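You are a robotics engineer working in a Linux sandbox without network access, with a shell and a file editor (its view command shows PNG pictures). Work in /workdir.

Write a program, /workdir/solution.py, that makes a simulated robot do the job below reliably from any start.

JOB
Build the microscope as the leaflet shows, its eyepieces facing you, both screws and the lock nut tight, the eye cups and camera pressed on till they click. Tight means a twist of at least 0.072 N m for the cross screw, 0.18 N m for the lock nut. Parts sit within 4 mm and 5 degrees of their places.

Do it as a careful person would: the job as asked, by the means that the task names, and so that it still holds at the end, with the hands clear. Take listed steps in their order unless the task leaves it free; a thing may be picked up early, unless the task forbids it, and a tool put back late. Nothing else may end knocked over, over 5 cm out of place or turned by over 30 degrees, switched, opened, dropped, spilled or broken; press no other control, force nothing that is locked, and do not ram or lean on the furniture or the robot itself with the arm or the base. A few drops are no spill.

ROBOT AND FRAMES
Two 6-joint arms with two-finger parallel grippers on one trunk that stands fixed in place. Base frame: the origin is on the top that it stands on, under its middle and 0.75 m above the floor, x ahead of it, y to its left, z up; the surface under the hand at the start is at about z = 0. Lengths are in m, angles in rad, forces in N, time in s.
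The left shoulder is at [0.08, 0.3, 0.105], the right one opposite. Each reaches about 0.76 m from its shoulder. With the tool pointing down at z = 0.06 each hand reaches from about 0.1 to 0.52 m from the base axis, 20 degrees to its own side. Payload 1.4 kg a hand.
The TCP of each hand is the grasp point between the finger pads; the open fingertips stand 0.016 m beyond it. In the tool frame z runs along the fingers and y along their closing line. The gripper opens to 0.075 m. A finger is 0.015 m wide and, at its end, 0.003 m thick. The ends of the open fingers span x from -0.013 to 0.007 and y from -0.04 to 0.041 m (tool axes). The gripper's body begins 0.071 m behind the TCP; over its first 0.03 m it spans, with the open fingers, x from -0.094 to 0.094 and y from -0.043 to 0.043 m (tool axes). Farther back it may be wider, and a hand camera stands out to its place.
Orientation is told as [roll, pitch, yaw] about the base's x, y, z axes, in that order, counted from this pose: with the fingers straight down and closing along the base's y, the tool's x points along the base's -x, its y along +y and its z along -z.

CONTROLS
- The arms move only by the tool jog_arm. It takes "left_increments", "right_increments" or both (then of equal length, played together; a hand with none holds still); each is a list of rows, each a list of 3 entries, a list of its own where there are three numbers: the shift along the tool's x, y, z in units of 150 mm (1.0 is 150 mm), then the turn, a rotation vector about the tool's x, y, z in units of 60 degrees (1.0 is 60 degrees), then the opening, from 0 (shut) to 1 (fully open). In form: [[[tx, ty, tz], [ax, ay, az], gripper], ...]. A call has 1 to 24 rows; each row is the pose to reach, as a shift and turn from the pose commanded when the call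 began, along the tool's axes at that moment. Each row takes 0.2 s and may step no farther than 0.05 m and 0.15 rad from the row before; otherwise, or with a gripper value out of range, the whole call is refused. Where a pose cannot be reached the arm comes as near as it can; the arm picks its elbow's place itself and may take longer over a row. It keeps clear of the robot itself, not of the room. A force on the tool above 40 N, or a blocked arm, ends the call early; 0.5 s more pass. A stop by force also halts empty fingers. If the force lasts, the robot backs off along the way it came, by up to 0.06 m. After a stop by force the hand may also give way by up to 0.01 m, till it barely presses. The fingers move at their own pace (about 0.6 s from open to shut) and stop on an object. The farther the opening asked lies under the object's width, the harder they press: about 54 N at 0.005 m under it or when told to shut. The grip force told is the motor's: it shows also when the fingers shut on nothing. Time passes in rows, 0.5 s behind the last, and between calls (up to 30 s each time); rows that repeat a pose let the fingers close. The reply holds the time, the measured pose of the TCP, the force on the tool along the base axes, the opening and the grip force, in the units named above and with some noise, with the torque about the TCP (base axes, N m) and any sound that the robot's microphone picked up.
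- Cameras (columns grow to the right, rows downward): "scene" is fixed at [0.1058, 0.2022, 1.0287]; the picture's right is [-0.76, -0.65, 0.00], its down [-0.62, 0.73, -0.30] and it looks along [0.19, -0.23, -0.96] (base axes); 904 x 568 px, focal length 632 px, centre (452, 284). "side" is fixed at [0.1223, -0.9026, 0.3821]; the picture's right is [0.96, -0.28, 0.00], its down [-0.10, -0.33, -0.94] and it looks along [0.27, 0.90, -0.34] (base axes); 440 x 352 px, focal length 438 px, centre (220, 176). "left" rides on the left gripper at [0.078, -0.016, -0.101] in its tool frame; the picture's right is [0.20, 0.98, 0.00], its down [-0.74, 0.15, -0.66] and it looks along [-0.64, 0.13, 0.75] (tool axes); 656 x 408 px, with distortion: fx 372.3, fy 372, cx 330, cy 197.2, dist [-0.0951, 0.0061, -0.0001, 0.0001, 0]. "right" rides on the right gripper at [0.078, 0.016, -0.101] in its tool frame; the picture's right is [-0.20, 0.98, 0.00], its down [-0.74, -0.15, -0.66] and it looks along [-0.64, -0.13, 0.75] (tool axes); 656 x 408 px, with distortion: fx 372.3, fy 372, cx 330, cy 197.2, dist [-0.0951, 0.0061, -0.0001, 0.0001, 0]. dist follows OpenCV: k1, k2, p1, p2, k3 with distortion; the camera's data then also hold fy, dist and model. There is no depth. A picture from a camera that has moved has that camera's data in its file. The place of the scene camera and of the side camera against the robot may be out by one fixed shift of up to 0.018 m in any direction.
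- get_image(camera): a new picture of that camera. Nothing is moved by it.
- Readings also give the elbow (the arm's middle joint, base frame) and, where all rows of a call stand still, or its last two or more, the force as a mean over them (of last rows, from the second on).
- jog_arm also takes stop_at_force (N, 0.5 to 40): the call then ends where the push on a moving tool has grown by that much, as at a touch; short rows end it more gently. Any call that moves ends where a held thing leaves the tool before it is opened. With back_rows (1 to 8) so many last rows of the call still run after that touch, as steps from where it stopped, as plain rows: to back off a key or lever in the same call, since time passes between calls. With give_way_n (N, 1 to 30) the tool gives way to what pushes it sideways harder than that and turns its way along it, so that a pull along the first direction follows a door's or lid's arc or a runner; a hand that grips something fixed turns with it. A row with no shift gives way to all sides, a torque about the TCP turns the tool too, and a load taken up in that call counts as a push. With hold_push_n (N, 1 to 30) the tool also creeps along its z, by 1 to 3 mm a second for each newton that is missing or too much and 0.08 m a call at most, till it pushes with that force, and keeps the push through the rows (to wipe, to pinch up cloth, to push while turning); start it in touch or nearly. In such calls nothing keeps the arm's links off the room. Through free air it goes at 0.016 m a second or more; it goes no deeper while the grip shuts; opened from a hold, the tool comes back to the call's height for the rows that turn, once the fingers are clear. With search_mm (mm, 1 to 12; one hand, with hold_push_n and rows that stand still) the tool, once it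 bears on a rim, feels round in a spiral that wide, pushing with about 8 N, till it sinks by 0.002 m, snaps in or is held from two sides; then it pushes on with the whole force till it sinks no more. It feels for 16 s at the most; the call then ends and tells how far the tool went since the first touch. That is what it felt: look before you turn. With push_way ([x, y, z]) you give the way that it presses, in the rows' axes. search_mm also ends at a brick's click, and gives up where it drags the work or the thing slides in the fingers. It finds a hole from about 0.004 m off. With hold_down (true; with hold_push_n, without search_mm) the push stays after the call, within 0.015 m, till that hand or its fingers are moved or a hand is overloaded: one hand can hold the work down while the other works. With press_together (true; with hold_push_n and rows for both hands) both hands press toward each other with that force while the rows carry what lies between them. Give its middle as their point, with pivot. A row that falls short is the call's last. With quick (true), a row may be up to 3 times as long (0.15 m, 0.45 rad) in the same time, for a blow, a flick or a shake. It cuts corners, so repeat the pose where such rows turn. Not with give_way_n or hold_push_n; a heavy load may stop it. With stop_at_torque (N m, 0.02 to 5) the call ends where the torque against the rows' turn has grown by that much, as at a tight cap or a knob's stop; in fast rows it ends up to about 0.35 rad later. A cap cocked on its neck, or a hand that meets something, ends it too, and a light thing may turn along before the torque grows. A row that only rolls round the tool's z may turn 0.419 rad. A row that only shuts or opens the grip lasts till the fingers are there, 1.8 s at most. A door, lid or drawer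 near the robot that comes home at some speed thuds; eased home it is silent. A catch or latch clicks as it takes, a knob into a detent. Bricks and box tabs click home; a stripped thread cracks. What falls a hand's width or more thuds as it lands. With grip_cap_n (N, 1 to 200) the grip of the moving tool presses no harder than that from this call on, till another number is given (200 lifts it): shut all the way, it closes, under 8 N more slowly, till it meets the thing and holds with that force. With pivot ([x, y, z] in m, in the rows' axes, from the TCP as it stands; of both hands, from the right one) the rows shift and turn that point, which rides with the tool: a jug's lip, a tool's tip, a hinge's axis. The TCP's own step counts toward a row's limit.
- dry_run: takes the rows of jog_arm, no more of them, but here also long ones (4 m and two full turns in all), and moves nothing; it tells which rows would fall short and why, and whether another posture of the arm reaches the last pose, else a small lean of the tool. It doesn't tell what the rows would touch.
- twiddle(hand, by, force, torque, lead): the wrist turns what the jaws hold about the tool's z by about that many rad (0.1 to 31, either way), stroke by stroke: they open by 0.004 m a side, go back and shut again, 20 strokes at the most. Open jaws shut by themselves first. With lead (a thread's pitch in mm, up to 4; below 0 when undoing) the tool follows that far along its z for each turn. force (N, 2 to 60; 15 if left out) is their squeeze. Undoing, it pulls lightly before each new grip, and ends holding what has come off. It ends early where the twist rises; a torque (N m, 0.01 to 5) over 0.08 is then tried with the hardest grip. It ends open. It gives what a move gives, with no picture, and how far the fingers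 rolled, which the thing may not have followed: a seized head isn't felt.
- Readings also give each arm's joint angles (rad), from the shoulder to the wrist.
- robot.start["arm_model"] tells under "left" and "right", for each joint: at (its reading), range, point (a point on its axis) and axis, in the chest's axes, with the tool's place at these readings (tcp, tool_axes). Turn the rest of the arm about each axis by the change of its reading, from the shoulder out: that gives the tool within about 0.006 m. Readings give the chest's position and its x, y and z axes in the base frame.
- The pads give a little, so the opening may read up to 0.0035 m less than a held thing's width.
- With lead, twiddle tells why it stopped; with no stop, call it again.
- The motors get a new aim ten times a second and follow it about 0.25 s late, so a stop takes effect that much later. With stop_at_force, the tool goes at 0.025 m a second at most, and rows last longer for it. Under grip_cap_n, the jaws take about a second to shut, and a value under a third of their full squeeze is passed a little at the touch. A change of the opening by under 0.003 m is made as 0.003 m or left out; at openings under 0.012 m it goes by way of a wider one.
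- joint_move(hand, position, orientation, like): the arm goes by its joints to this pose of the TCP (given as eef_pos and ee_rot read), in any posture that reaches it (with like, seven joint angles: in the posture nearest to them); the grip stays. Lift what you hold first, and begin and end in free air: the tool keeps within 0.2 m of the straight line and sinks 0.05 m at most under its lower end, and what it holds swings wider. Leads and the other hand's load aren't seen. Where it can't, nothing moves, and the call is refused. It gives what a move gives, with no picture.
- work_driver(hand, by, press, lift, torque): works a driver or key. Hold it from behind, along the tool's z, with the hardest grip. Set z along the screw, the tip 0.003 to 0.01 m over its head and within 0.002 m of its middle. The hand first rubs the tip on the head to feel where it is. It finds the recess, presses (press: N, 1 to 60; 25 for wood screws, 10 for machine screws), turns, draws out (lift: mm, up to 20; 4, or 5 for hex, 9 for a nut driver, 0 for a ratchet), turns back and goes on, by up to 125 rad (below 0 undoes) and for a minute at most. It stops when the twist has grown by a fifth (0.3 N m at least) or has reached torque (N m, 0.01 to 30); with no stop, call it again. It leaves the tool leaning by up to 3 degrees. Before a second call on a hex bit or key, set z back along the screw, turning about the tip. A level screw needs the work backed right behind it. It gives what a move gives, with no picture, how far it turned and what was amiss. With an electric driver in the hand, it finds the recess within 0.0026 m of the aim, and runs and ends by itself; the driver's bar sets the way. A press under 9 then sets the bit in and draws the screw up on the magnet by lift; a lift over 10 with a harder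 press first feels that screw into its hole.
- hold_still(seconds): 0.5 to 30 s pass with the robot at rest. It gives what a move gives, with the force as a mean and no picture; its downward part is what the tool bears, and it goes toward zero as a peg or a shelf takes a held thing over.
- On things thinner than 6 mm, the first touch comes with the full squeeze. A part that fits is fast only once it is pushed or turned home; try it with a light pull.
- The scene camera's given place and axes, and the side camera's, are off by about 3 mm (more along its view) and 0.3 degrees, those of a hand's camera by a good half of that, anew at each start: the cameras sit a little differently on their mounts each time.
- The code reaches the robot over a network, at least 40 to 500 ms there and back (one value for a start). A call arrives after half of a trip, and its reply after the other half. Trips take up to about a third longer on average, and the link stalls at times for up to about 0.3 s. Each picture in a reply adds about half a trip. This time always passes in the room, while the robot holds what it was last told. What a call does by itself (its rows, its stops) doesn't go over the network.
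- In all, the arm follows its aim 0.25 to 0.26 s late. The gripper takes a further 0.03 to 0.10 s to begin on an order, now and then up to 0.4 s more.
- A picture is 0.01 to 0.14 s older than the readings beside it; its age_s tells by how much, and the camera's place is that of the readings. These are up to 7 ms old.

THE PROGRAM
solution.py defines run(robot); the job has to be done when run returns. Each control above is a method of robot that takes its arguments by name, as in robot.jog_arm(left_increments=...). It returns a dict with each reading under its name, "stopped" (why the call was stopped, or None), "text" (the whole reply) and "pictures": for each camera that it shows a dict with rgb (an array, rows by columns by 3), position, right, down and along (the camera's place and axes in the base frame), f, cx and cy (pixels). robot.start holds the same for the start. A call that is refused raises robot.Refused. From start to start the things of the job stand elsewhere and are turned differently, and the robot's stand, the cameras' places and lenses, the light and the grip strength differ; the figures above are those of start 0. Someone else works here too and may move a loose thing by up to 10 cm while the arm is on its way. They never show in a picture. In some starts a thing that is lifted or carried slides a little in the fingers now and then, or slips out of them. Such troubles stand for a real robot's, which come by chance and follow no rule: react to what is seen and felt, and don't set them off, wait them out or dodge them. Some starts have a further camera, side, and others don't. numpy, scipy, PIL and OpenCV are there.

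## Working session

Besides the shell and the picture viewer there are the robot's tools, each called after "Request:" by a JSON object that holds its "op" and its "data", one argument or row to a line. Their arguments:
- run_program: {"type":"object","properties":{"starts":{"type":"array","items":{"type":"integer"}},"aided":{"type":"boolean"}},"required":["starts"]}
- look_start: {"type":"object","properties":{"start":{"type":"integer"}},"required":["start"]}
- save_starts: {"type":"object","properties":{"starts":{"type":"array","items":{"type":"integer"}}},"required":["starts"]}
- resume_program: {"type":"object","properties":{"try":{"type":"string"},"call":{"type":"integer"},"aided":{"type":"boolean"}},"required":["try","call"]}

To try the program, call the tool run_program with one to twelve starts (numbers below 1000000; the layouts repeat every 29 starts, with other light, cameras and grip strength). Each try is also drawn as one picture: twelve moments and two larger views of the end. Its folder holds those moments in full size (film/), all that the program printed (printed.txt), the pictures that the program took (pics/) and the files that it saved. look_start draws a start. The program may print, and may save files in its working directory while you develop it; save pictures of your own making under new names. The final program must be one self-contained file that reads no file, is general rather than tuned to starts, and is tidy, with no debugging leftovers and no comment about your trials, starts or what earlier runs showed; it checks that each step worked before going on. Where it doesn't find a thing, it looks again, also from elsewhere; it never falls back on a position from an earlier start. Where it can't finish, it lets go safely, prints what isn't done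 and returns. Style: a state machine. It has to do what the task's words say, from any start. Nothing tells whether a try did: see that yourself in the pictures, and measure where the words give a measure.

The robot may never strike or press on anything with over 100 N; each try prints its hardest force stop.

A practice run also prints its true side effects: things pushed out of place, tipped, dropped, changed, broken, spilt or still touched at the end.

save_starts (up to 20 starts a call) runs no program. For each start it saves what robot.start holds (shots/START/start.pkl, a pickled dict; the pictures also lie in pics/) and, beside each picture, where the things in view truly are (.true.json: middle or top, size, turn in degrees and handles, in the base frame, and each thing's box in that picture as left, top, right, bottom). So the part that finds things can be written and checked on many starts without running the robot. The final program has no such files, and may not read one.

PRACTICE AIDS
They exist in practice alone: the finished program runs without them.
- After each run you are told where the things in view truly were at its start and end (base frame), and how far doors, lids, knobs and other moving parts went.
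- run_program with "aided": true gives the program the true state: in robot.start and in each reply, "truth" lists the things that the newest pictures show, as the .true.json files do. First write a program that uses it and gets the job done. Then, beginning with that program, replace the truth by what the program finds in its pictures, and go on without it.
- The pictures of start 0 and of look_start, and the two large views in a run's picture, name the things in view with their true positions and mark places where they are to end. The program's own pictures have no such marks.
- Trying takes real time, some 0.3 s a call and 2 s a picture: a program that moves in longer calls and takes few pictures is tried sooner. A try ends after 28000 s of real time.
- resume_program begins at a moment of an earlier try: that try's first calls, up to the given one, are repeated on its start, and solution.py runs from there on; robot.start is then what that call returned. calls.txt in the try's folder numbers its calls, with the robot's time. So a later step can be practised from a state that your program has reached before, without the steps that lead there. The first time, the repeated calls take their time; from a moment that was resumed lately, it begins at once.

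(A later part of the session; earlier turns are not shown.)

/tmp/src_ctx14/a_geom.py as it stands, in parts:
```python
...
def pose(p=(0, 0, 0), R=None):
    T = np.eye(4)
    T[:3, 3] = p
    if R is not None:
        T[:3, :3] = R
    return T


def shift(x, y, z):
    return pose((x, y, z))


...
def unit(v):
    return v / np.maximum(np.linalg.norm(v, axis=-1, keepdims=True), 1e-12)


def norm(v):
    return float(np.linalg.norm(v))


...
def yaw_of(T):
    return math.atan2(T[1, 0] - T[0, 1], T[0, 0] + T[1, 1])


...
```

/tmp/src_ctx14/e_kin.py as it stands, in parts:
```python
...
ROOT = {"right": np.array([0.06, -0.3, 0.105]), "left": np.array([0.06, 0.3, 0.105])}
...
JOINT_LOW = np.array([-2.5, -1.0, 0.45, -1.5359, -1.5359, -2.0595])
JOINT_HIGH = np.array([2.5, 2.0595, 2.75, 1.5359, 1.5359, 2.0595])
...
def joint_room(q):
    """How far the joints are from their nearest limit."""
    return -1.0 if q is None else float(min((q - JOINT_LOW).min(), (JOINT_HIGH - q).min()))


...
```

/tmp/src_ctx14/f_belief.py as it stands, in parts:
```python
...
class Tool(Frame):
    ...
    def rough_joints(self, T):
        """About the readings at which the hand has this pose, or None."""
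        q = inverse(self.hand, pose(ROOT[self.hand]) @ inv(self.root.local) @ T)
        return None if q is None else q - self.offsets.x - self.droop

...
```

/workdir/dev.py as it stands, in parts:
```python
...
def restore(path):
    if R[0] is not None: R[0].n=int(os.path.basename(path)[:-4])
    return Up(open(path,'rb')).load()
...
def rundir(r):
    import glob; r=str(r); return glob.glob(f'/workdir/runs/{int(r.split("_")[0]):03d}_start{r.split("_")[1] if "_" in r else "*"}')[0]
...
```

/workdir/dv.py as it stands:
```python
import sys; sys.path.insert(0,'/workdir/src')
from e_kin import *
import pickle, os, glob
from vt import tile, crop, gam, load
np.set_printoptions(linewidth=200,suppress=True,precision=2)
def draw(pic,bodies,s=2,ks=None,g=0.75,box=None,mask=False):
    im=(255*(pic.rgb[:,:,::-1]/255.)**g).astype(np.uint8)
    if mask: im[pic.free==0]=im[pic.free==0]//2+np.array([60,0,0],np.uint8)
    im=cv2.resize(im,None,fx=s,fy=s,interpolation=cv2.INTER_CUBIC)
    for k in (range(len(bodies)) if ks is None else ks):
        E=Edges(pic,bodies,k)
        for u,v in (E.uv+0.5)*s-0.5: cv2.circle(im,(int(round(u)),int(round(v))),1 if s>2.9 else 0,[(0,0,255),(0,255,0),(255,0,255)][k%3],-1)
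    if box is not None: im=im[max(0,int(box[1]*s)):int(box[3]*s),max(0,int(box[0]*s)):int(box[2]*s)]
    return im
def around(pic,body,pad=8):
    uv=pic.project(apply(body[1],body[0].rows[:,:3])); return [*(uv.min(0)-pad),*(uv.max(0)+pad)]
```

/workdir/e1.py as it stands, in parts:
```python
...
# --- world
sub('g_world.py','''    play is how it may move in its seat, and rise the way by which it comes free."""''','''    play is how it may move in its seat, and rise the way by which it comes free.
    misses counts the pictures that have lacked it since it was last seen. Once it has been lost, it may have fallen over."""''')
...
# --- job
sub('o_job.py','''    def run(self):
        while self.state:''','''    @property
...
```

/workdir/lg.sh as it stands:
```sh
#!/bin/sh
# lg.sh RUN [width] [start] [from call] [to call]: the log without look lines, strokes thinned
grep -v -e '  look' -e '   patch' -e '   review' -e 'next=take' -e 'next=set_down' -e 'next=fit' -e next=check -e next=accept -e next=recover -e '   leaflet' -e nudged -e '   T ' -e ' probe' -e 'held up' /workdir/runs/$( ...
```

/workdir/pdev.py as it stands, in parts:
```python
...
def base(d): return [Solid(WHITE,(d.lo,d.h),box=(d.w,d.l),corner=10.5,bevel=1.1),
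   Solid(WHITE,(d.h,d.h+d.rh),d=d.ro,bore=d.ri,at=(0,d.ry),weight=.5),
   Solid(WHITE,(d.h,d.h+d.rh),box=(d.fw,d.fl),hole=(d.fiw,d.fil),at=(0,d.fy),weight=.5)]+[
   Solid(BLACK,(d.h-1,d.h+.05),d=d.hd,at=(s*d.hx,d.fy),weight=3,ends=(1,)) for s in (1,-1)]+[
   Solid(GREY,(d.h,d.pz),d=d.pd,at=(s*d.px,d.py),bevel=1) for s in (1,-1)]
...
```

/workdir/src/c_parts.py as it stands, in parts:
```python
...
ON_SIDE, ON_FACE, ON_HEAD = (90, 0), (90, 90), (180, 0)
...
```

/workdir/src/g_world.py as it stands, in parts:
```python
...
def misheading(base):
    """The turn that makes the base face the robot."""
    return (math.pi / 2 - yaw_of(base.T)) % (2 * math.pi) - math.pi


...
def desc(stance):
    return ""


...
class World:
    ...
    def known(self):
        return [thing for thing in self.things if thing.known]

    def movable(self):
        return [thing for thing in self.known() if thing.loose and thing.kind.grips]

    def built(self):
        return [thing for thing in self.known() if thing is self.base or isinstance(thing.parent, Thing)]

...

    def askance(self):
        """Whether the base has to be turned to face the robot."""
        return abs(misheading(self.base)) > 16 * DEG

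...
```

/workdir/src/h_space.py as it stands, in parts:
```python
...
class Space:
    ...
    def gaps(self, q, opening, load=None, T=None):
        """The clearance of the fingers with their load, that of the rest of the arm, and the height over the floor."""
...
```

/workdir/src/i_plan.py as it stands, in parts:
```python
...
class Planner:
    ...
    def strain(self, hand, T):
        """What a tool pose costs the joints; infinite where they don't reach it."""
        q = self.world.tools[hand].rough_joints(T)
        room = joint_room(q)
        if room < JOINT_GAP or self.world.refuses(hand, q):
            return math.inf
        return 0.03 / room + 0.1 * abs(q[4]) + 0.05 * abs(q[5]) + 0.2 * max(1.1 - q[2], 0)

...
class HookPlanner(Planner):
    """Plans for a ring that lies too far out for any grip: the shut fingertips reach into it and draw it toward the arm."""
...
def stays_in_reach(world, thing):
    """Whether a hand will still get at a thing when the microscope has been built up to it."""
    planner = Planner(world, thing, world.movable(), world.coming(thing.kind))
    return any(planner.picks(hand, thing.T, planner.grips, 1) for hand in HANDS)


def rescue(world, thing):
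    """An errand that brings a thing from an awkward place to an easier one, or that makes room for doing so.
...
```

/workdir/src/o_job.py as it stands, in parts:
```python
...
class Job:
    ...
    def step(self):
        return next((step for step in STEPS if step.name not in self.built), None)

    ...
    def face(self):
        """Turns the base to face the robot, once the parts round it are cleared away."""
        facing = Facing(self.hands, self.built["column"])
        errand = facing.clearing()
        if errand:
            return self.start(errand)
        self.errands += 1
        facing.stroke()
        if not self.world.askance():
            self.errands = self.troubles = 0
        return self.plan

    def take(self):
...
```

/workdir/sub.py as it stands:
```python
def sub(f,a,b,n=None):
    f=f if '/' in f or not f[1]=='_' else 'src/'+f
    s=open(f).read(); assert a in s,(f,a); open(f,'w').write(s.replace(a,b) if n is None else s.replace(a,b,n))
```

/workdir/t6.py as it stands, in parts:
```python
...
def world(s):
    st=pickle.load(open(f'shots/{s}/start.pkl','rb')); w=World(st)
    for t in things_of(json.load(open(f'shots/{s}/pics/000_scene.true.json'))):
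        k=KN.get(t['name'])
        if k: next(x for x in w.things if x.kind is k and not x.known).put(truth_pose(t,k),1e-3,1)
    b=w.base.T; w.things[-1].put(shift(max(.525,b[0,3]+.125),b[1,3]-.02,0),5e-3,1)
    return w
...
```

```bash
cd /workdir; sed -n '/def review(/,$p' src/h_find.py | head -90; sed -n '/^class Kind/,/^def pinch/p' src/c_parts.py
```

```text
    def review(self, thing):
        """Checks that a loose thing is what it was taken for, and that it lies the right way round."""
        self.explain(thing)
        uv = self.picture.project(apply(self.back @ thing.T, thing.kind.skin))
        if self.open[self.outline(thing.shape, thing.T, 3)].mean() > (0.99 if thing.kind is SCREW else 0.7):
            worth = self.view.quality[thing] + self.match(thing.kind, thing.T)
            best, T = self.best_turn(thing.kind, thing.T, worth + 0.05)
            note("   review", thing.kind.name, worth, best)
            if best < SURE and self.has_rival(uv.mean(0), best) or best < (1.2 if thing.kind is SCREW else 1.1):
                self.world.doubt_in(thing)
            elif best > worth + 0.05:
                self.adopt(thing, T, best)
            thing.grain, thing.worth = min(thing.grain, self.grain(thing)), max(thing.worth, worth)
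        self.explain()

    def best_rest(self, kind, T, worth):
        """The best of a pose and of the other ways in which a fallen part may lie there."""
        middle, axis = apply(T, kind.shape.centre), T[:3, 2] if abs(T[2, 2]) < 0.9 else T[:3, 0]
        for rest in kind.rests:
            yaws = range(0, 360, 90) if kind.has_heading(rest) else (0,)
            for X in (kind.laid(rest, middle, math.atan2(axis[1], axis[0]) + yaw * DEG) for yaw in yaws):
                other, X = self.confirm(kind, X, 3 * MM, 6)
                other > 1 and note("    rest", X[2, :3], other)
                worth, T = max((worth, T), (other, X), key=lambda option: option[0])
        return worth, T

    def review_rest(self, thing):
        """Checks which way up a fallen part lies."""
        self.explain(thing)
        worth = self.view.quality[thing] + self.match(thing.kind, thing.T) + 0.1
        best, T = self.best_rest(thing.kind, thing.T, worth)
        note("   rests", thing.kind.name, worth, best, thing.T[2, :3], T[2, :3])
        if best > worth:
            self.adopt(thing, T, best)

    def has_rival(self, middle, worth):
        """Whether the patch at a place in the picture is taken for one of the missing things, which matches it better."""
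        patches = [patch for patch in self.patches() if norm(patch[0] - middle) < 0.7 * patch[1]]
        return any(self.identify(*patch, worth + 0.15) for patch in patches[:1])

    def run(self, thorough=False):
        """Looks for the things that aren't known. A thorough search also doubts those that have not matched well."""
        if self.maps is None:
            return
        for thing in list(self.view.quality):
            unsure = self.view.lacks(thing) or thorough and thing.worth < SURE
            if thing.loose and self.grain(thing) < (2 if unsure else 0.7) * thing.grain:
                self.review(thing)
        for thing in self.world.things[-2:]:
            if not thing.known:
                guesses = [self.guess(LEAFLET, (0.6, y, 0), 0.06, np.eye(4), (-8, 0, 8)) for y in np.arange(-0.6, 0.7, 0.12)]
                score, T = max(guesses, key=lambda g: g[0])
                worth, T = self.confirm(LEAFLET, T, 8 * MM, 3) if score > 0.5 else (0, T)
                note("   leaflet", score, worth, T[:2, 3], yaw_of(T) / DEG)
                if worth < 1.2:
                    break
                self.adopt(thing, T, worth)
        tried, patches = [], self.patches()
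        while patches:
            middle, width, scale, votes = patches.pop(0)
            if all(norm(np.r_[middle, 2 * width] - other) > 0.25 * width for other in tried):
                tried.append(np.r_[middle, 2 * width])
                if self.identify(middle, width, scale, votes):
                    patches = self.patches()
        self.strangers = [self.on_table(middle[None])[0] for middle, width, scale, _ in self.patches() if 5 * MM < width * scale < 0.1]
        self.chart()

    def identify(self, middle, width, scale, votes, least=0.0):
        """Tells whether a patch is one of the things that aren't known."""
        wanted, size, guesses = {t.kind: t for t in self.world.things[:-2] if not t.known}, width * scale, []
        for kind, thing in wanted.items():
            if kind.sizes[0] < size < kind.sizes[1] and kind.shape.radius > 10 * scale and votes[kind.colours].max() > 0.25:
                guesses += self.guesses(thing, middle)
        if BLOCK in wanted and size < 8 * MM and scale < 1.5 * MM and votes[2 * BLACK] > 0.25:
            x, y, _ = self.on_table(middle[None], BLOCK.shape.high[2])[0]
            poses = [shift(x, y, 0) @ rz(a * DEG) @ mm(18, 0, 0) for a in range(0, 360, 6)]
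            T = min(poses, key=lambda T: self.picture.sample(self.picture.image, self.picture.project(apply(self.back @ T, [(0.018, 0, 0.011)]))).sum())
            guesses.append((1.0, T, BLOCK, 1.5 * MM))
        found = [(*self.confirm(kind, T, metres, 6), kind) for k, (score, T, kind, metres) in enumerate(sorted(guesses, key=lambda g: -g[0]))
                 if score > 0.35 and (k < 3 or wanted[kind].fallen)]
        worth, T, kind = max(found, key=lambda f: f[0], default=(0, None, None))
        found and note("   patch", middle.round(), size * 1000, scale * 1000, *["%s %.2f" % (f[2].name, f[0]) for f in found])
        if worth > (0.5 if kind is SCREW else 1.0):
            worth, T = self.best_turn(kind, T, worth)
        taken = worth > 1.0 and worth > max(self.world.worth_needed(kind, T), least)
        if taken:
            self.adopt(wanted[kind], T, worth)
        return taken

    def chart(self):
class Kind:
    """A kind of thing: its shape, how many turns leave it alike (0: all), its mass and its grips.

    rest is how it is laid out and falls are the other ways in which it can come to lie.
    gap is how near the fingers may come to other things when they take it."""

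    def __init__(self, name, solids, folds, mass=0.0, grips=(), step=1.5, rest=np.eye(4), falls=(), gap=0.8, blur=0.35):
        self.name, self.shape, self.folds, self.mass, self.gap = name, Shape(solids, step, blur), folds, mass, gap * MM
        self.grips, self.rests, self.colour = list(grips), [rest] + [toppled(solids, *fall) for fall in falls], solids[0].colour
        self.colours = [2 * solid.colour + side for solid in solids[:2] for side in (0, 1)]
        self.turns = [rz(2 * math.pi * k / (folds or 24)) for k in range(folds or 24)]
        self.skin = np.vstack([solid.skin(6 * self.shape.step) for solid in solids])
        self.sizes = np.array([0.12 if self.colour in (STEEL, PINE) else 0.55, 2.0]) * self.shape.radius

    def has_heading(self, T):
        """Whether it makes a difference how a part in this pose is turned on the table."""
        return self.folds or abs(T[2, 2]) < 0.9

    def lowest(self, T):
        return apply(T, self.skin)[:, 2].min()

    def laid(self, rest, place, yaw):
        """The pose of a part that rests with its middle over a place."""
        T = rz(yaw) @ rest
        return shift(*(place - apply(T, self.shape.centre))[:2], 0) @ T


def dots(z, d, x, y=0):
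    """A pair of dark holes in a face."""
    return [Solid(BLACK, (z - 1, z + 0.05), d=d, at=(s * x, y), weight=3, ends=(1,)) for s in (1, -1)]


def sleeve(colour, height):
    return Solid(colour, (0, height), box=(36, 32), hole=(24.5, 20.5), bevel=0.6)


TIPS = ((0, 12), (4, 12.5), (-3, 12.5))
CORNERS_OF_PADS = ((0, 13), (4, 13.5), (-3, 13.5))
ON_SIDE, ON_FACE, ON_HEAD = (90, 0), (90, 90), (180, 0)
LYING = mm(0, 0, 2.5) @ ry(83.5 * DEG)
OCULAR = mm(0, -43.5, 52) @ rx(45 * DEG)

BASE = Kind("base", [
    Solid(WHITE, (2.7, 18), box=(160, 200), corner=10.5, bevel=1.1),
    Solid(WHITE, (18, 21), d=69.5, bore=60.4, at=(0, -30), weight=0.5),
    Solid(WHITE, (18, 21), box=(91, 47), hole=(84.4, 40.3), at=(0, 60), weight=0.5), *dots(18, 4.2, 32, 60),
    *(Solid(GREY, (18, 28.8), d=5, at=(x, -6), bevel=1) for x in (46, -46))], 1, 1.0, step=2.5)
DISC = Kind("stage disc", [Solid(BLACK, (0, 7), d=60, bevel=0.5), Solid(BLACK, (3.1, 6.5), d=60.1, ends=(-1,))], 0, 0.03,
            pinch((0, 0, 4), [0], 60, spots=((0, 13.7), (4, 14), (-3, 14))))
CLIP = Kind("stage clip", [
    Solid(STEEL, (0, 17), d=12, bevel=0.4), Solid(BLACK, (16, 17.05), d=4.8, weight=2, ends=(1,)),
    Solid(STEEL, (7.4, 8.2), box=(29, 8.1), at=(19.5, 0), ends=(1,))], 1, 0.01,
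    pinch((0, 0, 11), ENDS, 12, spots=((0, 9),)) + pinch((0, 0, 14), ROUND, 12, 0.3, TIPS[:1])
    + pinch((25, 0, 7.8), ENDS, 8.1, 1.5, TIPS[:1]), step=1)
COLUMN = Kind("column", [
    Solid(STEEL, (0, 8), box=(84, 40), bevel=0.3, ends=(1,)), Solid(STEEL, (8, 165.5), box=(24, 20), bevel=0.4),
    Solid(STEEL, (165.5, 178.6), d=7.5, bevel=0.8), *dots(8, 5.2, 32)], 2, 0.4,
    [g for z, cost in ((150, 1.2), (115, 0.9), (80, 0.2), (50, 0))
     for g in pinch((0, 0, z), [0], 20, cost) + pinch((0, 0, z), [90], 24, cost)], step=2, falls=[(93.6, 90), (100.8, 0)])
SCREW = Kind("screw", [Solid(STEEL, (0, 15), d=5, bevel=0.6), Solid(STEEL, (15, 18.9), d=8.6, bevel=0.9)], 0, 0.004,
             pinch((0, 0, 16.7), [0], 8.6, spots=CORNERS_OF_PADS, leans=LEANS + (83.5, 95, 105, 115, 125, 135))
             + pinch((9.4, 0, 3.2), [90], 19, 2.0, ((0, 13.8), (5, 14.2), (-4, 14.2)), frame=inv(LYING)),
             step=0.8, rest=LYING, gap=-0.3, blur=0.9)
LONG = Kind("long spacer", [sleeve(BLACK, 70)], 2, 0.06,
            [g for ahead in (0, -8) for g in pinch((ahead, 0, 60), [0], 32) + pinch((0, ahead, 60), [90], 36)], falls=[ON_SIDE, ON_FACE])
LAMP = Kind("ring lamp", [
    sleeve(GREY, 20), Solid(GREY, (0, 13.5), box=(22, 32), at=(0, -31.5), bevel=0.5),
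    Solid(GREY, (0, 16), d=90, bore=56, at=(0, -90), bevel=0.5),
    Solid(YELLOW, (15, 16.1), d=78, bore=68, at=(0, -90), weight=0.6)], 1, 0.15,
    [g for y in (-4, -10) for g in pinch((0, y, 13), SIDES, 36, spots=((0, 9),), leans=LEANS + (16, 24))]
    + [g for x in (36.5, -36.5) for g in pinch((x, -90, 10), SIDES, 17, 1.0, ((0, 10),))]
    + pinch((0, -126.5, 10), ENDS, 17, 1.5, ((0, 10),)), step=2)
SHORT = Kind("short spacer", [sleeve(RED, 20)], 2, 0.02,
             [g for ahead in (0, -8) for point, heading, width in (((ahead, 0, 13), 0, 32), ((0, ahead, 13), 90, 36))
              for g in pinch(point, [heading], width, spots=((-1, 9),))], falls=[ON_SIDE, ON_FACE])
FOCUS = Kind("focus arm", [
    sleeve(WHITE, 50), Solid(WHITE, (0, 46), box=(38, 39), at=(0, -36.7), bevel=3),
    Solid(WHITE, (0, 15.8), d=64, bore=51, at=(0, -90), bevel=0.5),
    *(Solid(BLACK, (18.8, 33), d=32.4, frame=mm(0, -36.8, 24.3) @ ry(a * DEG), bevel=1) for a in SIDES)], 1, 0.25,
    pinch((0, -37, 27), SIDES, 66, spots=((-1, 4),)) + pinch((0, -2, 38), SIDES, 36, 0.2), falls=[(90, -90), (174.3, 90)])
NUT = Kind("lock nut", [Solid(BLACK, (0, 17), d=32.3, bevel=1)], 0, 0.02, pinch((0, 0, 9), [0], 32, spots=((0, 11),)), falls=[ON_SIDE])
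BARREL = Kind("zoom barrel", [
    Solid(BLACK, (0, 43.7), d=49.3, bevel=1), Solid(WHITE, (43.7, 56), d=58.3, bevel=0.5),
    Solid(BLACK, (56, 74.2), d=58.6, bevel=0.3), Solid(WHITE, (74.2, 91.5), d=58.3, bevel=2),
    Solid(STEEL, (91.5, 101.8), d=35.8, bevel=1), Solid(LENS, (101, 101.9), d=23.7, ends=(1,))], 0, 0.3,
    pinch((0, 0, 78), [0], 58), falls=[ON_SIDE])
HEAD = Kind("binocular head", [
    Solid(WHITE, (0, 37.8), box=(56.5, 52.5), at=(0, 6.5), bevel=2), Solid(STEEL, (37.8, 47.7), d=20, at=(0, 14.5), bevel=1),
    Solid(WHITE, (-48, -28), box=(92, 27), frame=OCULAR, bevel=2), Solid(WHITE, (0, 18), box=(56.4, 20), at=(0, -23.5), bevel=1),
    *(Solid(BLACK, (-28, 0), d=28.2, bore=23.6, at=(x, 0), frame=OCULAR, bevel=0.3) for x in (31, -31))], 1, 0.25,
    pinch((0, 18, 27), SIDES, 56) + pinch((0, 14.5, 43.5), ROUND, 20, 0.5, TIPS[:1])
    + [g for x in (31, -31) for g in pinch((x, 0, -14), ROUND, 28.2, 2.5, leans=(0, 20, 39, 57, 75, 90), frame=OCULAR)],
    falls=[(90, -90), (64.6, 90), (166.2, -90)])
EYEPIECE = Kind("eyepiece", [
    Solid(STEEL, (0, 20), d=23, bevel=0.6), Solid(BLACK, (20, 44.3), d=27.6, bevel=1.2),
    Solid(YELLOW, (25.2, 27.8), d=27.9, weight=0.5), Solid(LENS, (43, 44.5), d=18, ends=(1,))], 0, 0.03,
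    pinch((0, 0, 34), [0], 27.6), falls=[ON_SIDE, ON_HEAD])
CUP = Kind("eye cup", [Solid(BLUE, (0, 16), d=34, bore=27.7, bevel=1), Solid(BLUE, (10, 12), d=28.6, bore=19.6)], 0, 0.01,
           pinch((0, 0, 9), [0], 34, spots=((0, 10),), squash=2.7), falls=[ON_SIDE, ON_HEAD], blur=0.6)
TUBE = Kind("camera tube", [Solid(STEEL, (0, 33.7), d=30, bevel=1), Solid(BLACK, (33.7, 41), d=21.6, bevel=1)], 0, 0.04,
            pinch((0, 0, 23), [0], 30), falls=[ON_SIDE, ON_HEAD])
CAMERA = Kind("camera", [
    Solid(BLUE, (8, 44.5), box=(40.6, 40.6), bevel=2), Solid(BLACK, (0, 8), d=30, bevel=0.5),
    Solid(BLACK, (43, 44.6), box=(15.8, 5.7), weight=2, ends=(1,))], 2, 0.05,
    pinch((0, 0, 30), (0, 90), 40) + pinch((0, 0, 36), (0, 90), 40, 0.1, leans=(51, 57, 61)), falls=[ON_SIDE, ON_FACE, ON_HEAD])

BLOCK = Kind("wooden block", [Solid(PINE, (0, 11.3), box=(64, 24), bevel=0.4), *dots(11.3, 4.9, 18)], 2)
LEAFLET = Kind("leaflet", [Solid(PAPER, (0, 297), box=(2, 420), frame=ry(30 * DEG)),
                           Solid(PAPER, (0, 1.5), box=(150, 420), at=(80, 0), weight=0)], 1, step=6)
POLE = Solid(BLACK, (0, 900), d=50)
STAND = Shape([Solid(BLACK, (0, 40), d=120), POLE], 50)
ARM_FOOT = Shape([Solid(BLACK, (0, 22), box=(80, 204)), Solid(BLACK, (0, 150), d=110)], 50)
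FOOT_ZONE = Shape([Solid(BLACK, (0, 58), box=(66, 202)), Solid(BLACK, (0, 116), d=126)], 50)


class Thread:
    """A thread's travel in its turns, the twist that shows it is tight, the squeeze, and the fingertips' height on its head."""

    TURNS = 6

    def __init__(self, travel, twist, squeeze, over):
        self.travel, self.twist, self.squeeze, self.over = travel * MM, twist, squeeze, over * MM

    def advance(self, angle):
        """How far the head goes down when the hand swings by an angle, of which the pads lose a little."""
        return self.travel * max(angle - 1 * DEG, 0) / (2 * math.pi * self.TURNS)


class Step:
    """A part's place on another one, how deep it goes into or over it, and how far short the hand may let go.

    A part that spins is free to turn in its seat. One with a tilt goes in edge first."""

    def __init__(self, name, kind, carrier, seat, depth, short=0.0, thread=None, clicks=False, spins=False, tilt=0.0):
        self.name, self.kind, self.carrier, self.seat, self.tilt = name, kind, carrier, seat, tilt * DEG
        self.depth, self.short, self.thread, self.clicks, self.spins = depth * MM, short * MM, thread, clicks, spins
        self.highest = thread.travel + 4 * MM if thread else 3.5 * MM if clicks else 2.2 * MM
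        self.play = spread(0.25 * MM, np.array([0.3, 0.3, 4 if spins else 0.7 if kind.folds else 0.1]))

    def offset(self, thing):
        """How far a thing on the carrier is off its place."""
        return min((twist(inv(self.seat @ turn) @ thing.local) for turn in self.kind.turns), key=lambda x: abs(x[5]))

    def place(self, thing, carrier):
        """Takes a part to lie about as it does when it is let go in its seat."""
        A = adjoint(pose(thing.shape.centre))
        doubt = A @ spread(1.5 * MM, np.array([2, 2, 3 if self.kind.folds else 0.1])) @ A.T
        thing.reset(carrier, self.seat @ shift(0, 0, self.thread.travel if self.thread else 0), doubt)
        thing.known, thing.play = True, self.play

    def is_home(self, thing):
        offset = self.offset(thing)
        return offset[2] < self.highest and norm(offset[:2]) < 3 * MM and norm(offset[3:5]) < (12 if self.thread else 4) * DEG

    def seat_in_belief(self, thing):
        """Takes a part to sit as it should. One that spins keeps the heading that was seen."""
        heading, doubt = 0.0, self.play.copy()
        if self.spins:
            heading, doubt[5, 5] = self.offset(thing)[5], thing.doubt(thing.parent)[5, 5]
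        thing.reset(thing.parent, self.seat @ rz(heading), doubt)


SWING = math.atan2(24, 46)
STEPS = [
    Step("stage disc", DISC, "base", mm(0, -30, 18), 3, 2.3, tilt=4),
    Step("left clip", CLIP, "base", mm(-46, -6, 18) @ rz(-SWING), 11, spins=True),
    Step("right clip", CLIP, "base", mm(46, -6, 18) @ rz(math.pi + SWING), 11, spins=True),
    Step("column", COLUMN, "base", mm(0, 60, 18), 3),
    Step("left screw", SCREW, "base", mm(-32, 60, 11), 15, 7.5, Thread(5, 0.08, 55, -1.6)),
    Step("right screw", SCREW, "base", mm(32, 60, 11), 15, 7.5, Thread(5, 0.08, 55, -1.6)),
    Step("long spacer", LONG, "column", mm(0, 0, 8), 157.5),
    Step("ring lamp", LAMP, "column", mm(0, 0, 78), 87.5),
    Step("short spacer", SHORT, "column", mm(0, 0, 98), 67.5),
    Step("focus arm", FOCUS, "column", mm(0, 0, 118), 47.5),
    Step("lock nut", NUT, "column", mm(0, 0, 168), 10.6, 9, Thread(9, 0.2, 25, 4)),
    Step("zoom barrel", BARREL, "focus arm", mm(0, -90, -28), 44),
    Step("binocular head", HEAD, "zoom barrel", mm(0, 0, 91.7), 10, spins=True),
    Step("left eyepiece", EYEPIECE, "binocular head", OCULAR @ mm(-31, 0, -20), 20),
    Step("right eyepiece", EYEPIECE, "binocular head", OCULAR @ mm(31, 0, -20), 20),
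    Step("left eye cup", CUP, "binocular head", OCULAR @ mm(-31, 0, 16), 8, clicks=True),
    Step("right eye cup", CUP, "binocular head", OCULAR @ mm(31, 0, 16), 8, clicks=True),
    Step("camera tube", TUBE, "binocular head", mm(0, 14.5, 37.8), 10),
    Step("camera", CAMERA, "binocular head", mm(0, 14.5, 71.5), 7.5, clicks=True, spins=True),
]
```

```bash
cd /workdir; ./lg.sh 71 150 1 303 356 | grep -v "^[0-9]* *!" | head -48
```

```text
303 FOUND camera True [0.325 -0.513 0.0203] [1 2.56e-06 -3.31e-06] 1.664 []
305     rest [1 -4.07e-06 -2.08e-05] 1.322
305     rest [1.02e-06 1 -2.44e-05] 1.329
305    rests camera 1.299 1.329 [1 2.56e-06 -3.31e-06] [1.02e-06 1 -2.44e-05]
305 CHECKED camera True [5.1e-06 1 -8.52e-06] []
305 errand camera r c1.1 l90 w40 h-167 z21 r c0.7 l90 w40 h45 z21 [6.12e-17 1 6.12e-17]
308     rest [1 -3.13e-05 0.000138] 1.168
308     rest [1 -6.95e-06 -1.35e-05] 1.033
308     rest [6.92e-06 1 -1.33e-05] 1.033
308    rests camera 0.8196 1.168 [4.98e-06 1 -8.53e-06] [1 -3.13e-05 0.000138]
308 TROUBLE the camera has moved
308 errand camera r c1.1 l90 w40 h108 z21 r c0.7 l90 w40 h45 z21 [1 0 6.12e-17]
310     rest [1 -4.12e-05 9.52e-05] 1.126
310     rest [1 -1.91e-05 -8.87e-06] 1.045
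310     rest [1.84e-05 1 -9.18e-06] 1.044
310    rests camera 1.267 1.267 [1 -4.55e-05 2.21e-05] [1 -4.55e-05 2.21e-05]
316 grip camera 0.0414 [-0.0 -0.2 1.2|0.0 0.1 -0.2]
318 TROUBLE the camera is not in its place
343 errand camera r c1.6 l129 w40 h6 z22 r c1.3 l129 w40 h180^ z22 [1 0 6.12e-17]
345     rest [1 -9.39e-05 6.24e-05] 1.025
345     rest [1 1.73e-05 3.79e-05] 1.095
345     rest [1 0.000106 -9.2e-05] 1.257
345     rest [0.000101 1 6.54e-05] 1.034
345     rest [-1.52e-05 1 3.82e-05] 1.087
345     rest [-8.97e-05 1 -7.7e-05] 1.254
345    rests camera 0.7393 1.257 [-8.47e-06 4.84e-06 -1] [1 0.000106 -9.2e-05]
345 TROUBLE the camera has moved
345 errand camera r c0.5 l90 w40 h70 z29 r c0.6 l90 w40 h-30 z29 [1 0 6.12e-17]
349     rest [1 1.36e-05 4.06e-05] 1.232
349     rest [1 -1.88e-05 4.71e-06] 1.012
349     rest [3.98e-06 1 1.96e-05] 1.199
349     rest [2.09e-05 1 4.83e-07] 1.01
349    rests camera 1.013 1.232 [1 -3.82e-06 -7.92e-06] [1 1.36e-05 4.06e-05]
349 TROUBLE the camera has moved
349 errand camera r c0.7 l51 w40 h-84 z41 r c1.2 l51 w40 h60^ z41 [0 0 1]
352     rest [1 -2.12e-05 -2.95e-05] 1.237
352     rest [1 1.55e-05 -2.45e-05] 1.001
352     rest [1 1.99e-05 -9.06e-06] 1.147
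352     rest [1 9.7e-06 7.27e-05] 1.163
352     rest [2.35e-05 1 -2.94e-05] 1.239
352     rest [-3.62e-05 1 -1.3e-05] 1.142
352     rest [-9.48e-06 1 7.82e-05] 1.177
352    rests camera 0.9441 1.239 [-1 5.17e-07 4.49e-06] [2.35e-05 1 -2.94e-05]
352 TROUBLE the camera has moved
352 errand camera r c0.5 l90 w40 h93 z29 r c0.6 l90 w40 h-30 z29 [6.12e-17 1 6.12e-17]
355     rest [1 -1.82e-05 2.77e-05] 1.25
355     rest [1 1.43e-05 2.15e-05] 1.023
355     rest [6.91e-06 1 6.73e-05] 1.208
```

```bash
cd /workdir; python3 - <<'E'
from sub import sub
sub('c_parts.py','leans=(51, 57, 61)), falls=[ON_SIDE, ON_FACE, ON_HEAD])','leans=(51, 57, 61)), falls=[ON_SIDE, ON_HEAD])')
sub('g_world.py','''    def askance(self):
        """Whether the base has to be turned to face the robot."""
        return abs(misheading(self.base)) > 16 * DEG''','''    def askance(self, degrees=16):
        """Whether the base has to be turned to face the robot."""
        return abs(misheading(self.base)) > degrees * DEG''')
sub('o_job.py','''        if not self.world.askance():
            self.errands = self.troubles = 0
        return self.plan
''','''        if self.world.askance():
            return self.plan
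        self.errands = self.troubles = 0
        self.tries["facing"] += 1
        return self.face if self.world.askance(8) and self.tries["facing"] < 3 else self.plan
''')
E
cat t31.py; cat t50.py; ./tr.sh 68 46 | cut -c1-170 | tail -30
```

```text
# why no errand: t31.py RUN n
from dev import *
job=restore(f'{rundir(sys.argv[1])}/ck/{sys.argv[2]}.pkl'); w=job.world; st=job.step
t0=time.time(); F=Fetching(w,st,job.carrier)
for P in F.planners:
    print(st.name,P.thing.T[:3,3].round(3),round(yaw_of(P.thing.T)/DEG),'grips',len(P.grips))
    f=F.fittings(P); print(' fit',len(f),*[desc(s) for s in f[:8]],sep=' | ')
    print(' picks',len(P.all_picks),*[desc(s) for s in P.all_picks[:6]],sep=' | ')
    print(' free picks',*[desc(s) for s in Planner(w,P.thing,F.loose).all_picks[:6]],sep=' | ')
e=F.errand(True); print(time.time()-t0, e and (e.thing.kind.name,e.fits,desc(e.pick),desc(e.goal),e.goal.T[:2,3]))
# offline whole-job plan with an ideal robot from a survey checkpoint: t50.py 63_29 ...
from dev import *
import dev,glob,sys,o_job,k_hands,l_fit,m_turn,n_base,j_arm
LOG=[]
def nt(*a):
    if a[0] in('errand','errand staging','TROUBLE','facing','swing','pressing','straighten'): LOG.append(' '.join(map(fmt,a)))
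for m in MODS:
    if hasattr(sys.modules[m],'note'): sys.modules[m].note=nt
class All(dict):
    def get(s,k,d=None): return 1.0
class FV:
    quality=All(); amount=All()
    def shows(s,t): return True
    def lacks(s,t,q=0): return False
def play(a,goals,**o):
    a.aim=a.told=goals[-1] if len(goals) else a.aim; a.tool.read(a.told); a.reply=dict(a.reply,stopped=None); return True
def grip(a,opening,cap=None,then=(),**o):
    a.opening=opening; a.tool.width=max(opening,W[0]-1.5*MM if opening<W[0] else 0); a.play([a.aim,*then]); return a.tool.width
W=[0]
_seize=Hands.seize
def seize(H,t,st): W[0]=st.grip.width; return _seize(H,t,st)
_travel=Arm.travel
def travel(a,q,opening=None,floor=0.0):
    _travel(a,q,opening,floor)
    if not a.held: a.tool.width=a.opening
Arm.play,Arm.grip,Hands.seize,Arm.travel=play,grip,seize,travel
Hands.look=lambda H,*a,**k: FV()
Hands.vouches=lambda H,v,t: True
Hands.look_round=lambda H: None
Hands.find=lambda H,*a: None
def insert(F):
    a,s=F.arm,F.step; F.world.clicked=False
    a.travel(a.joints_for(F.goal(s.depth+HOVER))); a.glide([F.goal(s.short)])
Fitting.insert=insert
def trun(T,again):
    sw=T.plan(); LOG.append('turn %s %.0f'%(sw.hand,sw.size/DEG))
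    if sw.size<10*DEG: raise Stuck('no room to turn')
    T.arm=T.hands.use(sw.hand); T.approach(sw,0.0); T.leave(sw,0.0)
Turning.run=trun
def push(P,aside): P.hands.world.clicked=True; return aside
Pressing.push=push
def ck(job):
    if job.state==job.accept and job.step.spins: job.fitted.reset(job.carrier,job.step.seat.copy(),np.eye(6)*1e-8)
    if job.trouble and job.state in(job.recover,job.give_up) and not hasattr(job,'saved'):
        job.saved=1; os.makedirs('off/ck',exist_ok=True); Pk(open(f'off/ck/{job.tag}.pkl','wb')).dump(job)
o_job.checkpoint=ck
def ex(H,t,step,skipped=0):
    if step.spins: t.reset(t.parent,step.seat.copy(),np.eye(6)*1e-8)
    for b in H.world.built():
        if b.parent and b.doubt(b.parent)[5,5]>1e-3: b.reset(b.parent,b.local,np.eye(6)*1e-8)
    return 1.0
Hands.examine=ex
def first(r):
    ns=sorted(int(os.path.basename(f)[:-4]) for f in glob.glob(rundir(r)+'/ck/*.pkl')); return restore(f'{rundir(r)}/ck/{ns[0]}.pkl')
ALL=[f'59_{s}' for s in (6,8,9,10,11,12,13,14)]+[f'63_{s}' for s in (29,30,31,32,33,34,36,44,45,46,47)]+[f'64_{s}' for s in range(48,58)]
if __name__=='__main__':
    v='-v' in sys.argv; args=[a for a in sys.argv[1:] if a!='-v']
    for r in ALL[0::2] if args==['a'] else ALL[1::2] if args==['b'] else args:
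        J=first(r); J.tag=int(r.split('_')[1]); LOG.clear(); t0=time.process_time()
        J.robot=RR
        miss=[t.kind.name for t in J.world.things[:-3] if not t.known]
        with contextlib.redirect_stdout(io.StringIO()): J.run()
        er=[l for l in LOG if l.startswith('errand')]
        print(r,'layout',J.tag%29,'built',len(J.built)-1,'errands',len(er),'missing',miss,'cpu %.0f'%(time.process_time()-t0),[l for l in LOG if l.startswith('turn')],flush=True)
        for l in LOG:
            if v or l.startswith(('TROUBLE','errand staging')): print('    ',l[:200],flush=True)
== 46: 199 binocular head LOST | 243 right arm does not reach | 773 long spacer LOST | 1345 there is no way to get at the right eye cup | 
```

```bash
cd /workdir; cat > t90.py <<'E'
from dev import *
job=restore(f'{rundir(sys.argv[1])}/ck/{sys.argv[2]}.pkl'); w=job.world
print(job.step.name, w.base.T[:2,3].round(3))
for t in w.known():
    if t.loose: print('  ',t.kind.name,t.T[:3,3].round(3),round(yaw_of(t.T)/DEG), 'r=%.3f'%norm((t.T[:3,3]-ROOT['right'])[:2]))
for t in w.movable():
  if t.kind is CUP and not stays_in_reach(w,t):
    for m in (Planner,TightPlanner,HookPlanner):
        t0=time.time(); print(m.__name__,len(m(w,t).all_picks),len(m(w,t,w.movable()).all_picks),len(m(w,t,w.movable()+w.built()).all_picks),time.time()-t0)
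    e=rescue(w,t); print(e and (e.thing.kind.name,desc(e.pick)))
E
python3 t90.py 68_46 201; python3 t90.py 68_46 1345; grep "staging" runs/068_start46/log.txt | cut -c1-160; python3 - <<'E'
from PIL import Image
import glob
f=sorted(glob.glob('/workdir/runs/068_start46/film/*.png')); print(f)
E
```

```text
column [ 0.35 -0.48]
   column [ 0.47 -0.21 -0.  ] 0 r=0.418
   screw [ 0.5  -0.56  0.  ] 135 r=0.509
   screw [ 0.28 -0.59  0.  ] -38 r=0.364
   long spacer [ 0.64 -0.21 -0.  ] -88 r=0.587
   ring lamp [ 0.44 -0.34  0.  ] -108 r=0.386
   short spacer [ 0.51 -0.13  0.  ] 61 r=0.483
   focus arm [ 0.41 -0.14 -0.  ] -99 r=0.379
   lock nut [ 0.16 -0.21 -0.  ] 0 r=0.132
   zoom barrel [ 0.1  -0.71  0.  ] -90 r=0.414
   binocular head [ 0.48 -0.66 -0.  ] -86 r=0.551
   eyepiece [ 0.08 -0.58 -0.  ] 0 r=0.285
   eyepiece [ 0.38 -0.64 -0.  ] 0 r=0.466
   eye cup [ 0.61 -0.75  0.  ] 0 r=0.714
   eye cup [ 0.42 -0.82  0.  ] 0 r=0.638
   camera tube [ 0.15 -0.61 -0.  ] 0 r=0.327
   camera [ 0.53 -0.82 -0.  ] 79 r=0.702
   wooden block [ 0.21 -0.61 -0.  ] -90 r=0.350
   leaflet [ 0.54 -0.49  0.  ] -1 r=0.511
   leaflet [ 0.53  0.28 -0.  ] -1 r=0.747
Planner 0 0 0 0.021102428436279297
TightPlanner 0 0 0 0.7008605003356934
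HookPlanner 0 0 0 0.08472323417663574
None
Planner 0 0 0 0.01100015640258789
TightPlanner 12 12 12 1.4573314189910889
HookPlanner 17 28 28 0.3525080680847168
('eye cup', 'r c0.5 l45 w34 h-55 z21')
right eye cup [ 0.35 -0.48]
   eye cup [ 0.62 -0.75  0.  ] 0 r=0.718
   camera tube [ 0.15 -0.61 -0.  ] 0 r=0.327
   camera [ 0.36 -0.76 -0.  ] -117 r=0.547
   wooden block [ 0.21 -0.61 -0.  ] -90 r=0.351
   leaflet [ 0.54 -0.49  0.  ] -1 r=0.511
   leaflet [ 0.53  0.28 -0.  ] 0 r=0.747
Planner 0 0 0 0.021640777587890625
TightPlanner 0 0 0 0.694164514541626
HookPlanner 0 0 0 0.10417723655700684
None
171 errand staging eye cup ('zoom barrel', 'r c0.3 l45 w58 h-45 z82', 'r c0.4 l45 w58 h-90 z82', array([ 0.1 , -0.71]))
196 errand staging eye cup ('binocular head', 'r c2.9 l39 w28 h-49 z45', 'r c3.0 l39 w28 h71 z45', array([ 0.24, -0.25]))
201 errand staging eye cup None
201 errand staging eye cup ('eye cup', 'r c0.5 l45 w34 h-55 z21', 'r c0.7 l45 w34 h-55 z21', array([ 0.29, -0.7 ]))
224 errand staging camera ('camera', 'r c1.8 l61 w40 h-23 z47', 'r c1.0 l61 w40 h-0 z47', array([ 0.18, -0.49]))
757 errand staging eye cup None
1103 errand staging eye cup None
['/workdir/runs/068_start46/film/00_0s.png', '/workdir/runs/068_start46/film/01_59s.png', '/workdir/runs/068_start46/film/02_146s.png', '/workdir/runs/068_start46/film/03_237s.png', '/workdir/runs/068_start46/film/04_367s.png', '/workdir/runs/068_start46/film/05_731s.png', '/workdir/runs/068_start46/film/06_901s.png', '/workdir/runs/068_start46/film/07_1235s.png', '/workdir/runs/068_start46/film/08_1513s.png', '/workdir/runs/068_start46/film/09_1861s.png', '/workdir/runs/068_start46/film/10_2550s.png', '/workdir/runs/068_start46/film/11_2576s.png']
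```

```bash
cd /workdir; cat > t91.py <<'E'
from dev import *
job=restore(f'{rundir(sys.argv[1])}/ck/{sys.argv[2]}.pkl'); w=job.world
t=max((t for t in w.movable() if t.kind is CUP),key=lambda t:norm(t.T[:3,3]-ROOT['right'])); T=t.T; hand='right'
P=HookPlanner(w,t); print(T[:3,3],JOINT_LOW,JOINT_HIGH,ROOT)
for turn,lean,roll in itertools.product((0,),(52,56,60,63,66,69),(90,-90,75,-75)):
    heading = rz(math.atan2(*(T[:3, 3] - ROOT[hand])[1::-1]) + turn * DEG)
    tool = shift(*T[:2, 3], 0) @ heading @ mm(-2, 0, 12) @ ry(-lean * DEG) @ DOWN @ rz(roll * DEG) @ mm(0, 0, -16)
    q=w.tools[hand].rough_joints(tool)
    print(lean,roll,q if q is None else (q.round(2),round(joint_room(q),3),np.round(P.spaces[hand].gaps(q,0.0,T=tool),4)), P.strain(hand,pose(0.03*unit(UP-0.6*heading[:3,0]))@tool))
E
python3 t91.py 68_46 201; sed -n 1,75p src/e_kin.py
```

```text
[ 0.61 -0.75  0.  ] [-2.5  -1.    0.45 -1.54 -1.54 -2.06] [2.5  2.06 2.75 1.54 1.54 2.06] {'right': array([ 0.06, -0.3 ,  0.1 ]), 'left': array([0.06, 0.3 , 0.1 ])}
52 90 (array([-0.76,  1.17,  0.78,  0.24,  0.04,  1.44]), 0.33, array([ 0.  , -0.01,  0.01])) 0.17581958841365622
52 -90 (array([-0.6 ,  1.17,  0.79,  0.24, -0.08, -1.61]), 0.339, array([-0.  , -0.02,  0.01])) 0.18826165520262292
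52 75 (array([-0.75,  1.22,  0.65,  0.33,  0.04,  1.18]), 0.2, array([ 0.  , -0.01,  0.01])) 0.2018913225164645
52 -75 (array([-0.61,  1.22,  0.66,  0.32, -0.07, -1.35]), 0.211, array([ 0.  , -0.02,  0.01])) 0.2102234644497456
56 90 (array([-0.76,  1.12,  0.93,  0.07,  0.05,  1.44]), 0.484, array([ 0.  , -0.01,  0.01])) 0.13523900867978553
56 -90 (array([-0.6 ,  1.12,  0.94,  0.06, -0.08, -1.61]), 0.45, array([ 0.  , -0.02,  0.01])) 0.1625400181643225
56 75 (array([-0.76,  1.15,  0.85,  0.13,  0.05,  1.18]), 0.397, array([ 0.  , -0.01,  0.01])) 0.14499376183912394
56 -75 (array([-0.61,  1.15,  0.85,  0.13, -0.08, -1.35]), 0.404, array([ 0.  , -0.02,  0.01])) 0.15455215473812334
60 90 (array([-0.76,  1.1 ,  1.05, -0.09,  0.05,  1.44]), 0.597, array([ 0.  , -0.01,  0.01])) 0.12645555126619915
60 -90 (array([-0.6 ,  1.1 ,  1.05, -0.09, -0.08, -1.61]), 0.445, array([ 0.  , -0.02,  0.01])) 0.1562295300090881
60 75 (array([-0.76,  1.11,  0.98, -0.04,  0.05,  1.19]), 0.532, array([ 0.  , -0.01,  0.01])) 0.11048010431142749
60 -75 (array([-0.61,  1.11,  0.99, -0.04, -0.08, -1.35]), 0.539, array([ 0.  , -0.02,  0.01])) 0.12144801075245842
63 90 (array([-0.76,  1.09,  1.11, -0.2 ,  0.06,  1.45]), 0.612, array([ 0.  , -0.01,  0.  ])) 0.12724256073605528
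63 -90 (array([-0.6 ,  1.09,  1.12, -0.21, -0.08, -1.62]), 0.442, array([ 0.  , -0.02,  0.  ])) 0.15712576684822654
63 75 (array([-0.76,  1.1 ,  1.06, -0.15,  0.05,  1.19]), 0.612, array([ 0.  , -0.01,  0.  ])) 0.10622855697431416
63 -75 (array([-0.6 ,  1.1 ,  1.07, -0.16, -0.08, -1.36]), 0.618, array([ 0.  , -0.02,  0.  ])) 0.1187594430956272
66 90 (array([-0.76,  1.09,  1.17, -0.31,  0.06,  1.45]), 0.608, array([ 0.  , -0.02, -0.  ])) 0.12804864949212133
66 -90 (array([-0.6 ,  1.09,  1.18, -0.31, -0.08, -1.62]), 0.438, array([ 0.  , -0.03, -0.  ])) 0.15803325572961635
66 75 (array([-0.76,  1.09,  1.13, -0.26,  0.06,  1.19]), 0.677, array([ 0.  , -0.01, -0.  ])) 0.10342264098282407
66 -75 (array([-0.6 ,  1.09,  1.13, -0.27, -0.08, -1.36]), 0.682, array([ 0.  , -0.02, -0.  ])) 0.11929296574796806
69 90 (array([-0.76,  1.09,  1.21, -0.41,  0.06,  1.45]), 0.605, array([ 0.  , -0.02, -0.01])) 0.1288707021270287
69 -90 (array([-0.6 ,  1.1 ,  1.22, -0.41, -0.09, -1.63]), 0.434, array([ 0.  , -0.03, -0.01])) 0.1589483897420832
69 75 (array([-0.76,  1.09,  1.18, -0.37,  0.06,  1.19]), 0.73, array([ 0.  , -0.01, -0.01])) 0.10152895187143102
69 -75 (array([-0.6 ,  1.09,  1.19, -0.37, -0.08, -1.36]), 0.695, array([ 0.  , -0.02, -0.01])) 0.11981717110115495
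from d_picture import *
# ---------------------------------------------------------------------------------------------
# The arms' kinematics. Joints: azimuth, shoulder, elbow, wrist pitch, wrist yaw, roll.

HANDS = ("right", "left")
OTHER = {"right": "left", "left": "right"}
ROOT = {"right": np.array([0.06, -0.3, 0.105]), "left": np.array([0.06, 0.3, 0.105])}
UPPER_ARM, FOREARM, WRIST, HAND, HAND_OFFSET, SHOULDER_OFFSET = 0.264, 0.2522, 0.0739, 0.1666, 0.044, 0.02
ELBOW_BEND = 0.2402
JOINT_LOW = np.array([-2.5, -1.0, 0.45, -1.5359, -1.5359, -2.0595])
JOINT_HIGH = np.array([2.5, 2.0595, 2.75, 1.5359, 1.5359, 2.0595])
STIFFNESS = np.array([80, 80, 80, 10, 10, 10])
MOUNT = {"right": nudge([0.0777, 0.0161, -0.101, -0.5147, -0.633, 1.690])}
MOUNT["left"] = np.diag([1, -1, 1, 1]) @ MOUNT["right"] @ np.diag([-1, 1, 1, 1])


def links(hand, q):
    """The frames of the turret, upper arm, forearm, wrist link, hand and tool."""
    turret = pose(ROOT[hand]) @ rz(q[0])
    upper = turret @ shift(SHOULDER_OFFSET, 0, 0) @ ry(q[1])
    fore = upper @ shift(0, 0, UPPER_ARM) @ ry(q[2] - ELBOW_BEND)
    wrist = fore @ shift(0, 0, FOREARM) @ ry(q[3] + ELBOW_BEND)
    palm = wrist @ shift(0, 0, WRIST) @ rx(-q[4])
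    return turret, upper, fore, wrist, palm, palm @ rz(q[5]) @ shift(HAND_OFFSET, 0, HAND)


def forward(hand, q):
    return links(hand, q)[5]


def joint_motions(hand, q):
    """The tool's small motion, in its own axes, for a turn of each joint."""
    frames = links(hand, q)
    back = inv(frames[5])
    axes = ((0, 5, 1), (1, 4, 1), (2, 4, 1), (3, 4, 1), (4, 3, -1), (4, 5, 1))
    return np.stack([sign * adjoint(back @ frames[link])[:, axis] for link, axis, sign in axes], 1)


def wrist_place(hand, T):
    return T[:3, 3] - HAND * T[:3, 2] - HAND_OFFSET * T[:3, 0] - ROOT[hand]


def wrist_azimuth(hand, T):
    return math.atan2(*wrist_place(hand, T)[1::-1])


def inverse(hand, T):
    """The joint angles for a tool pose, or None where it is too far."""
    x, y, z = wrist_place(hand, T)
    azimuth = math.atan2(y, x)
    local = rz(-azimuth) @ T
    yaw = math.asin(max(-1.0, min(1.0, local[1, 2])))
    pitch = wrap(math.atan2(local[0, 2], local[2, 2]) - 2.5) + 2.5
    r, h = math.hypot(x, y) - SHOULDER_OFFSET - WRIST * math.sin(pitch), z - WRIST * math.cos(pitch)
    cosine = (r * r + h * h - UPPER_ARM ** 2 - FOREARM ** 2) / (2 * UPPER_ARM * FOREARM)
    if abs(cosine) > 1:
        return None
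    bend = math.acos(cosine)
    shoulder = math.atan2(r, h) - math.atan2(FOREARM * math.sin(bend), UPPER_ARM + FOREARM * cosine)
    rolled = rx(yaw) @ ry(-pitch) @ local
    elbow = bend + ELBOW_BEND
    return np.array([azimuth, shoulder, elbow, pitch - shoulder - elbow, yaw, math.atan2(rolled[1, 0], rolled[0, 0])])


def joint_room(q):
    """How far the joints are from their nearest limit."""
    return -1.0 if q is None else float(min((q - JOINT_LOW).min(), (JOINT_HIGH - q).min()))


def told_pose(reply, hand):
    roll, pitch, yaw = reply[hand + "_ee_rot"]
    return pose(reply[hand + "_eef_pos"]) @ rz(yaw) @ ry(pitch) @ rx(roll) @ DOWN


def finger_hulls(hand, opening):
```

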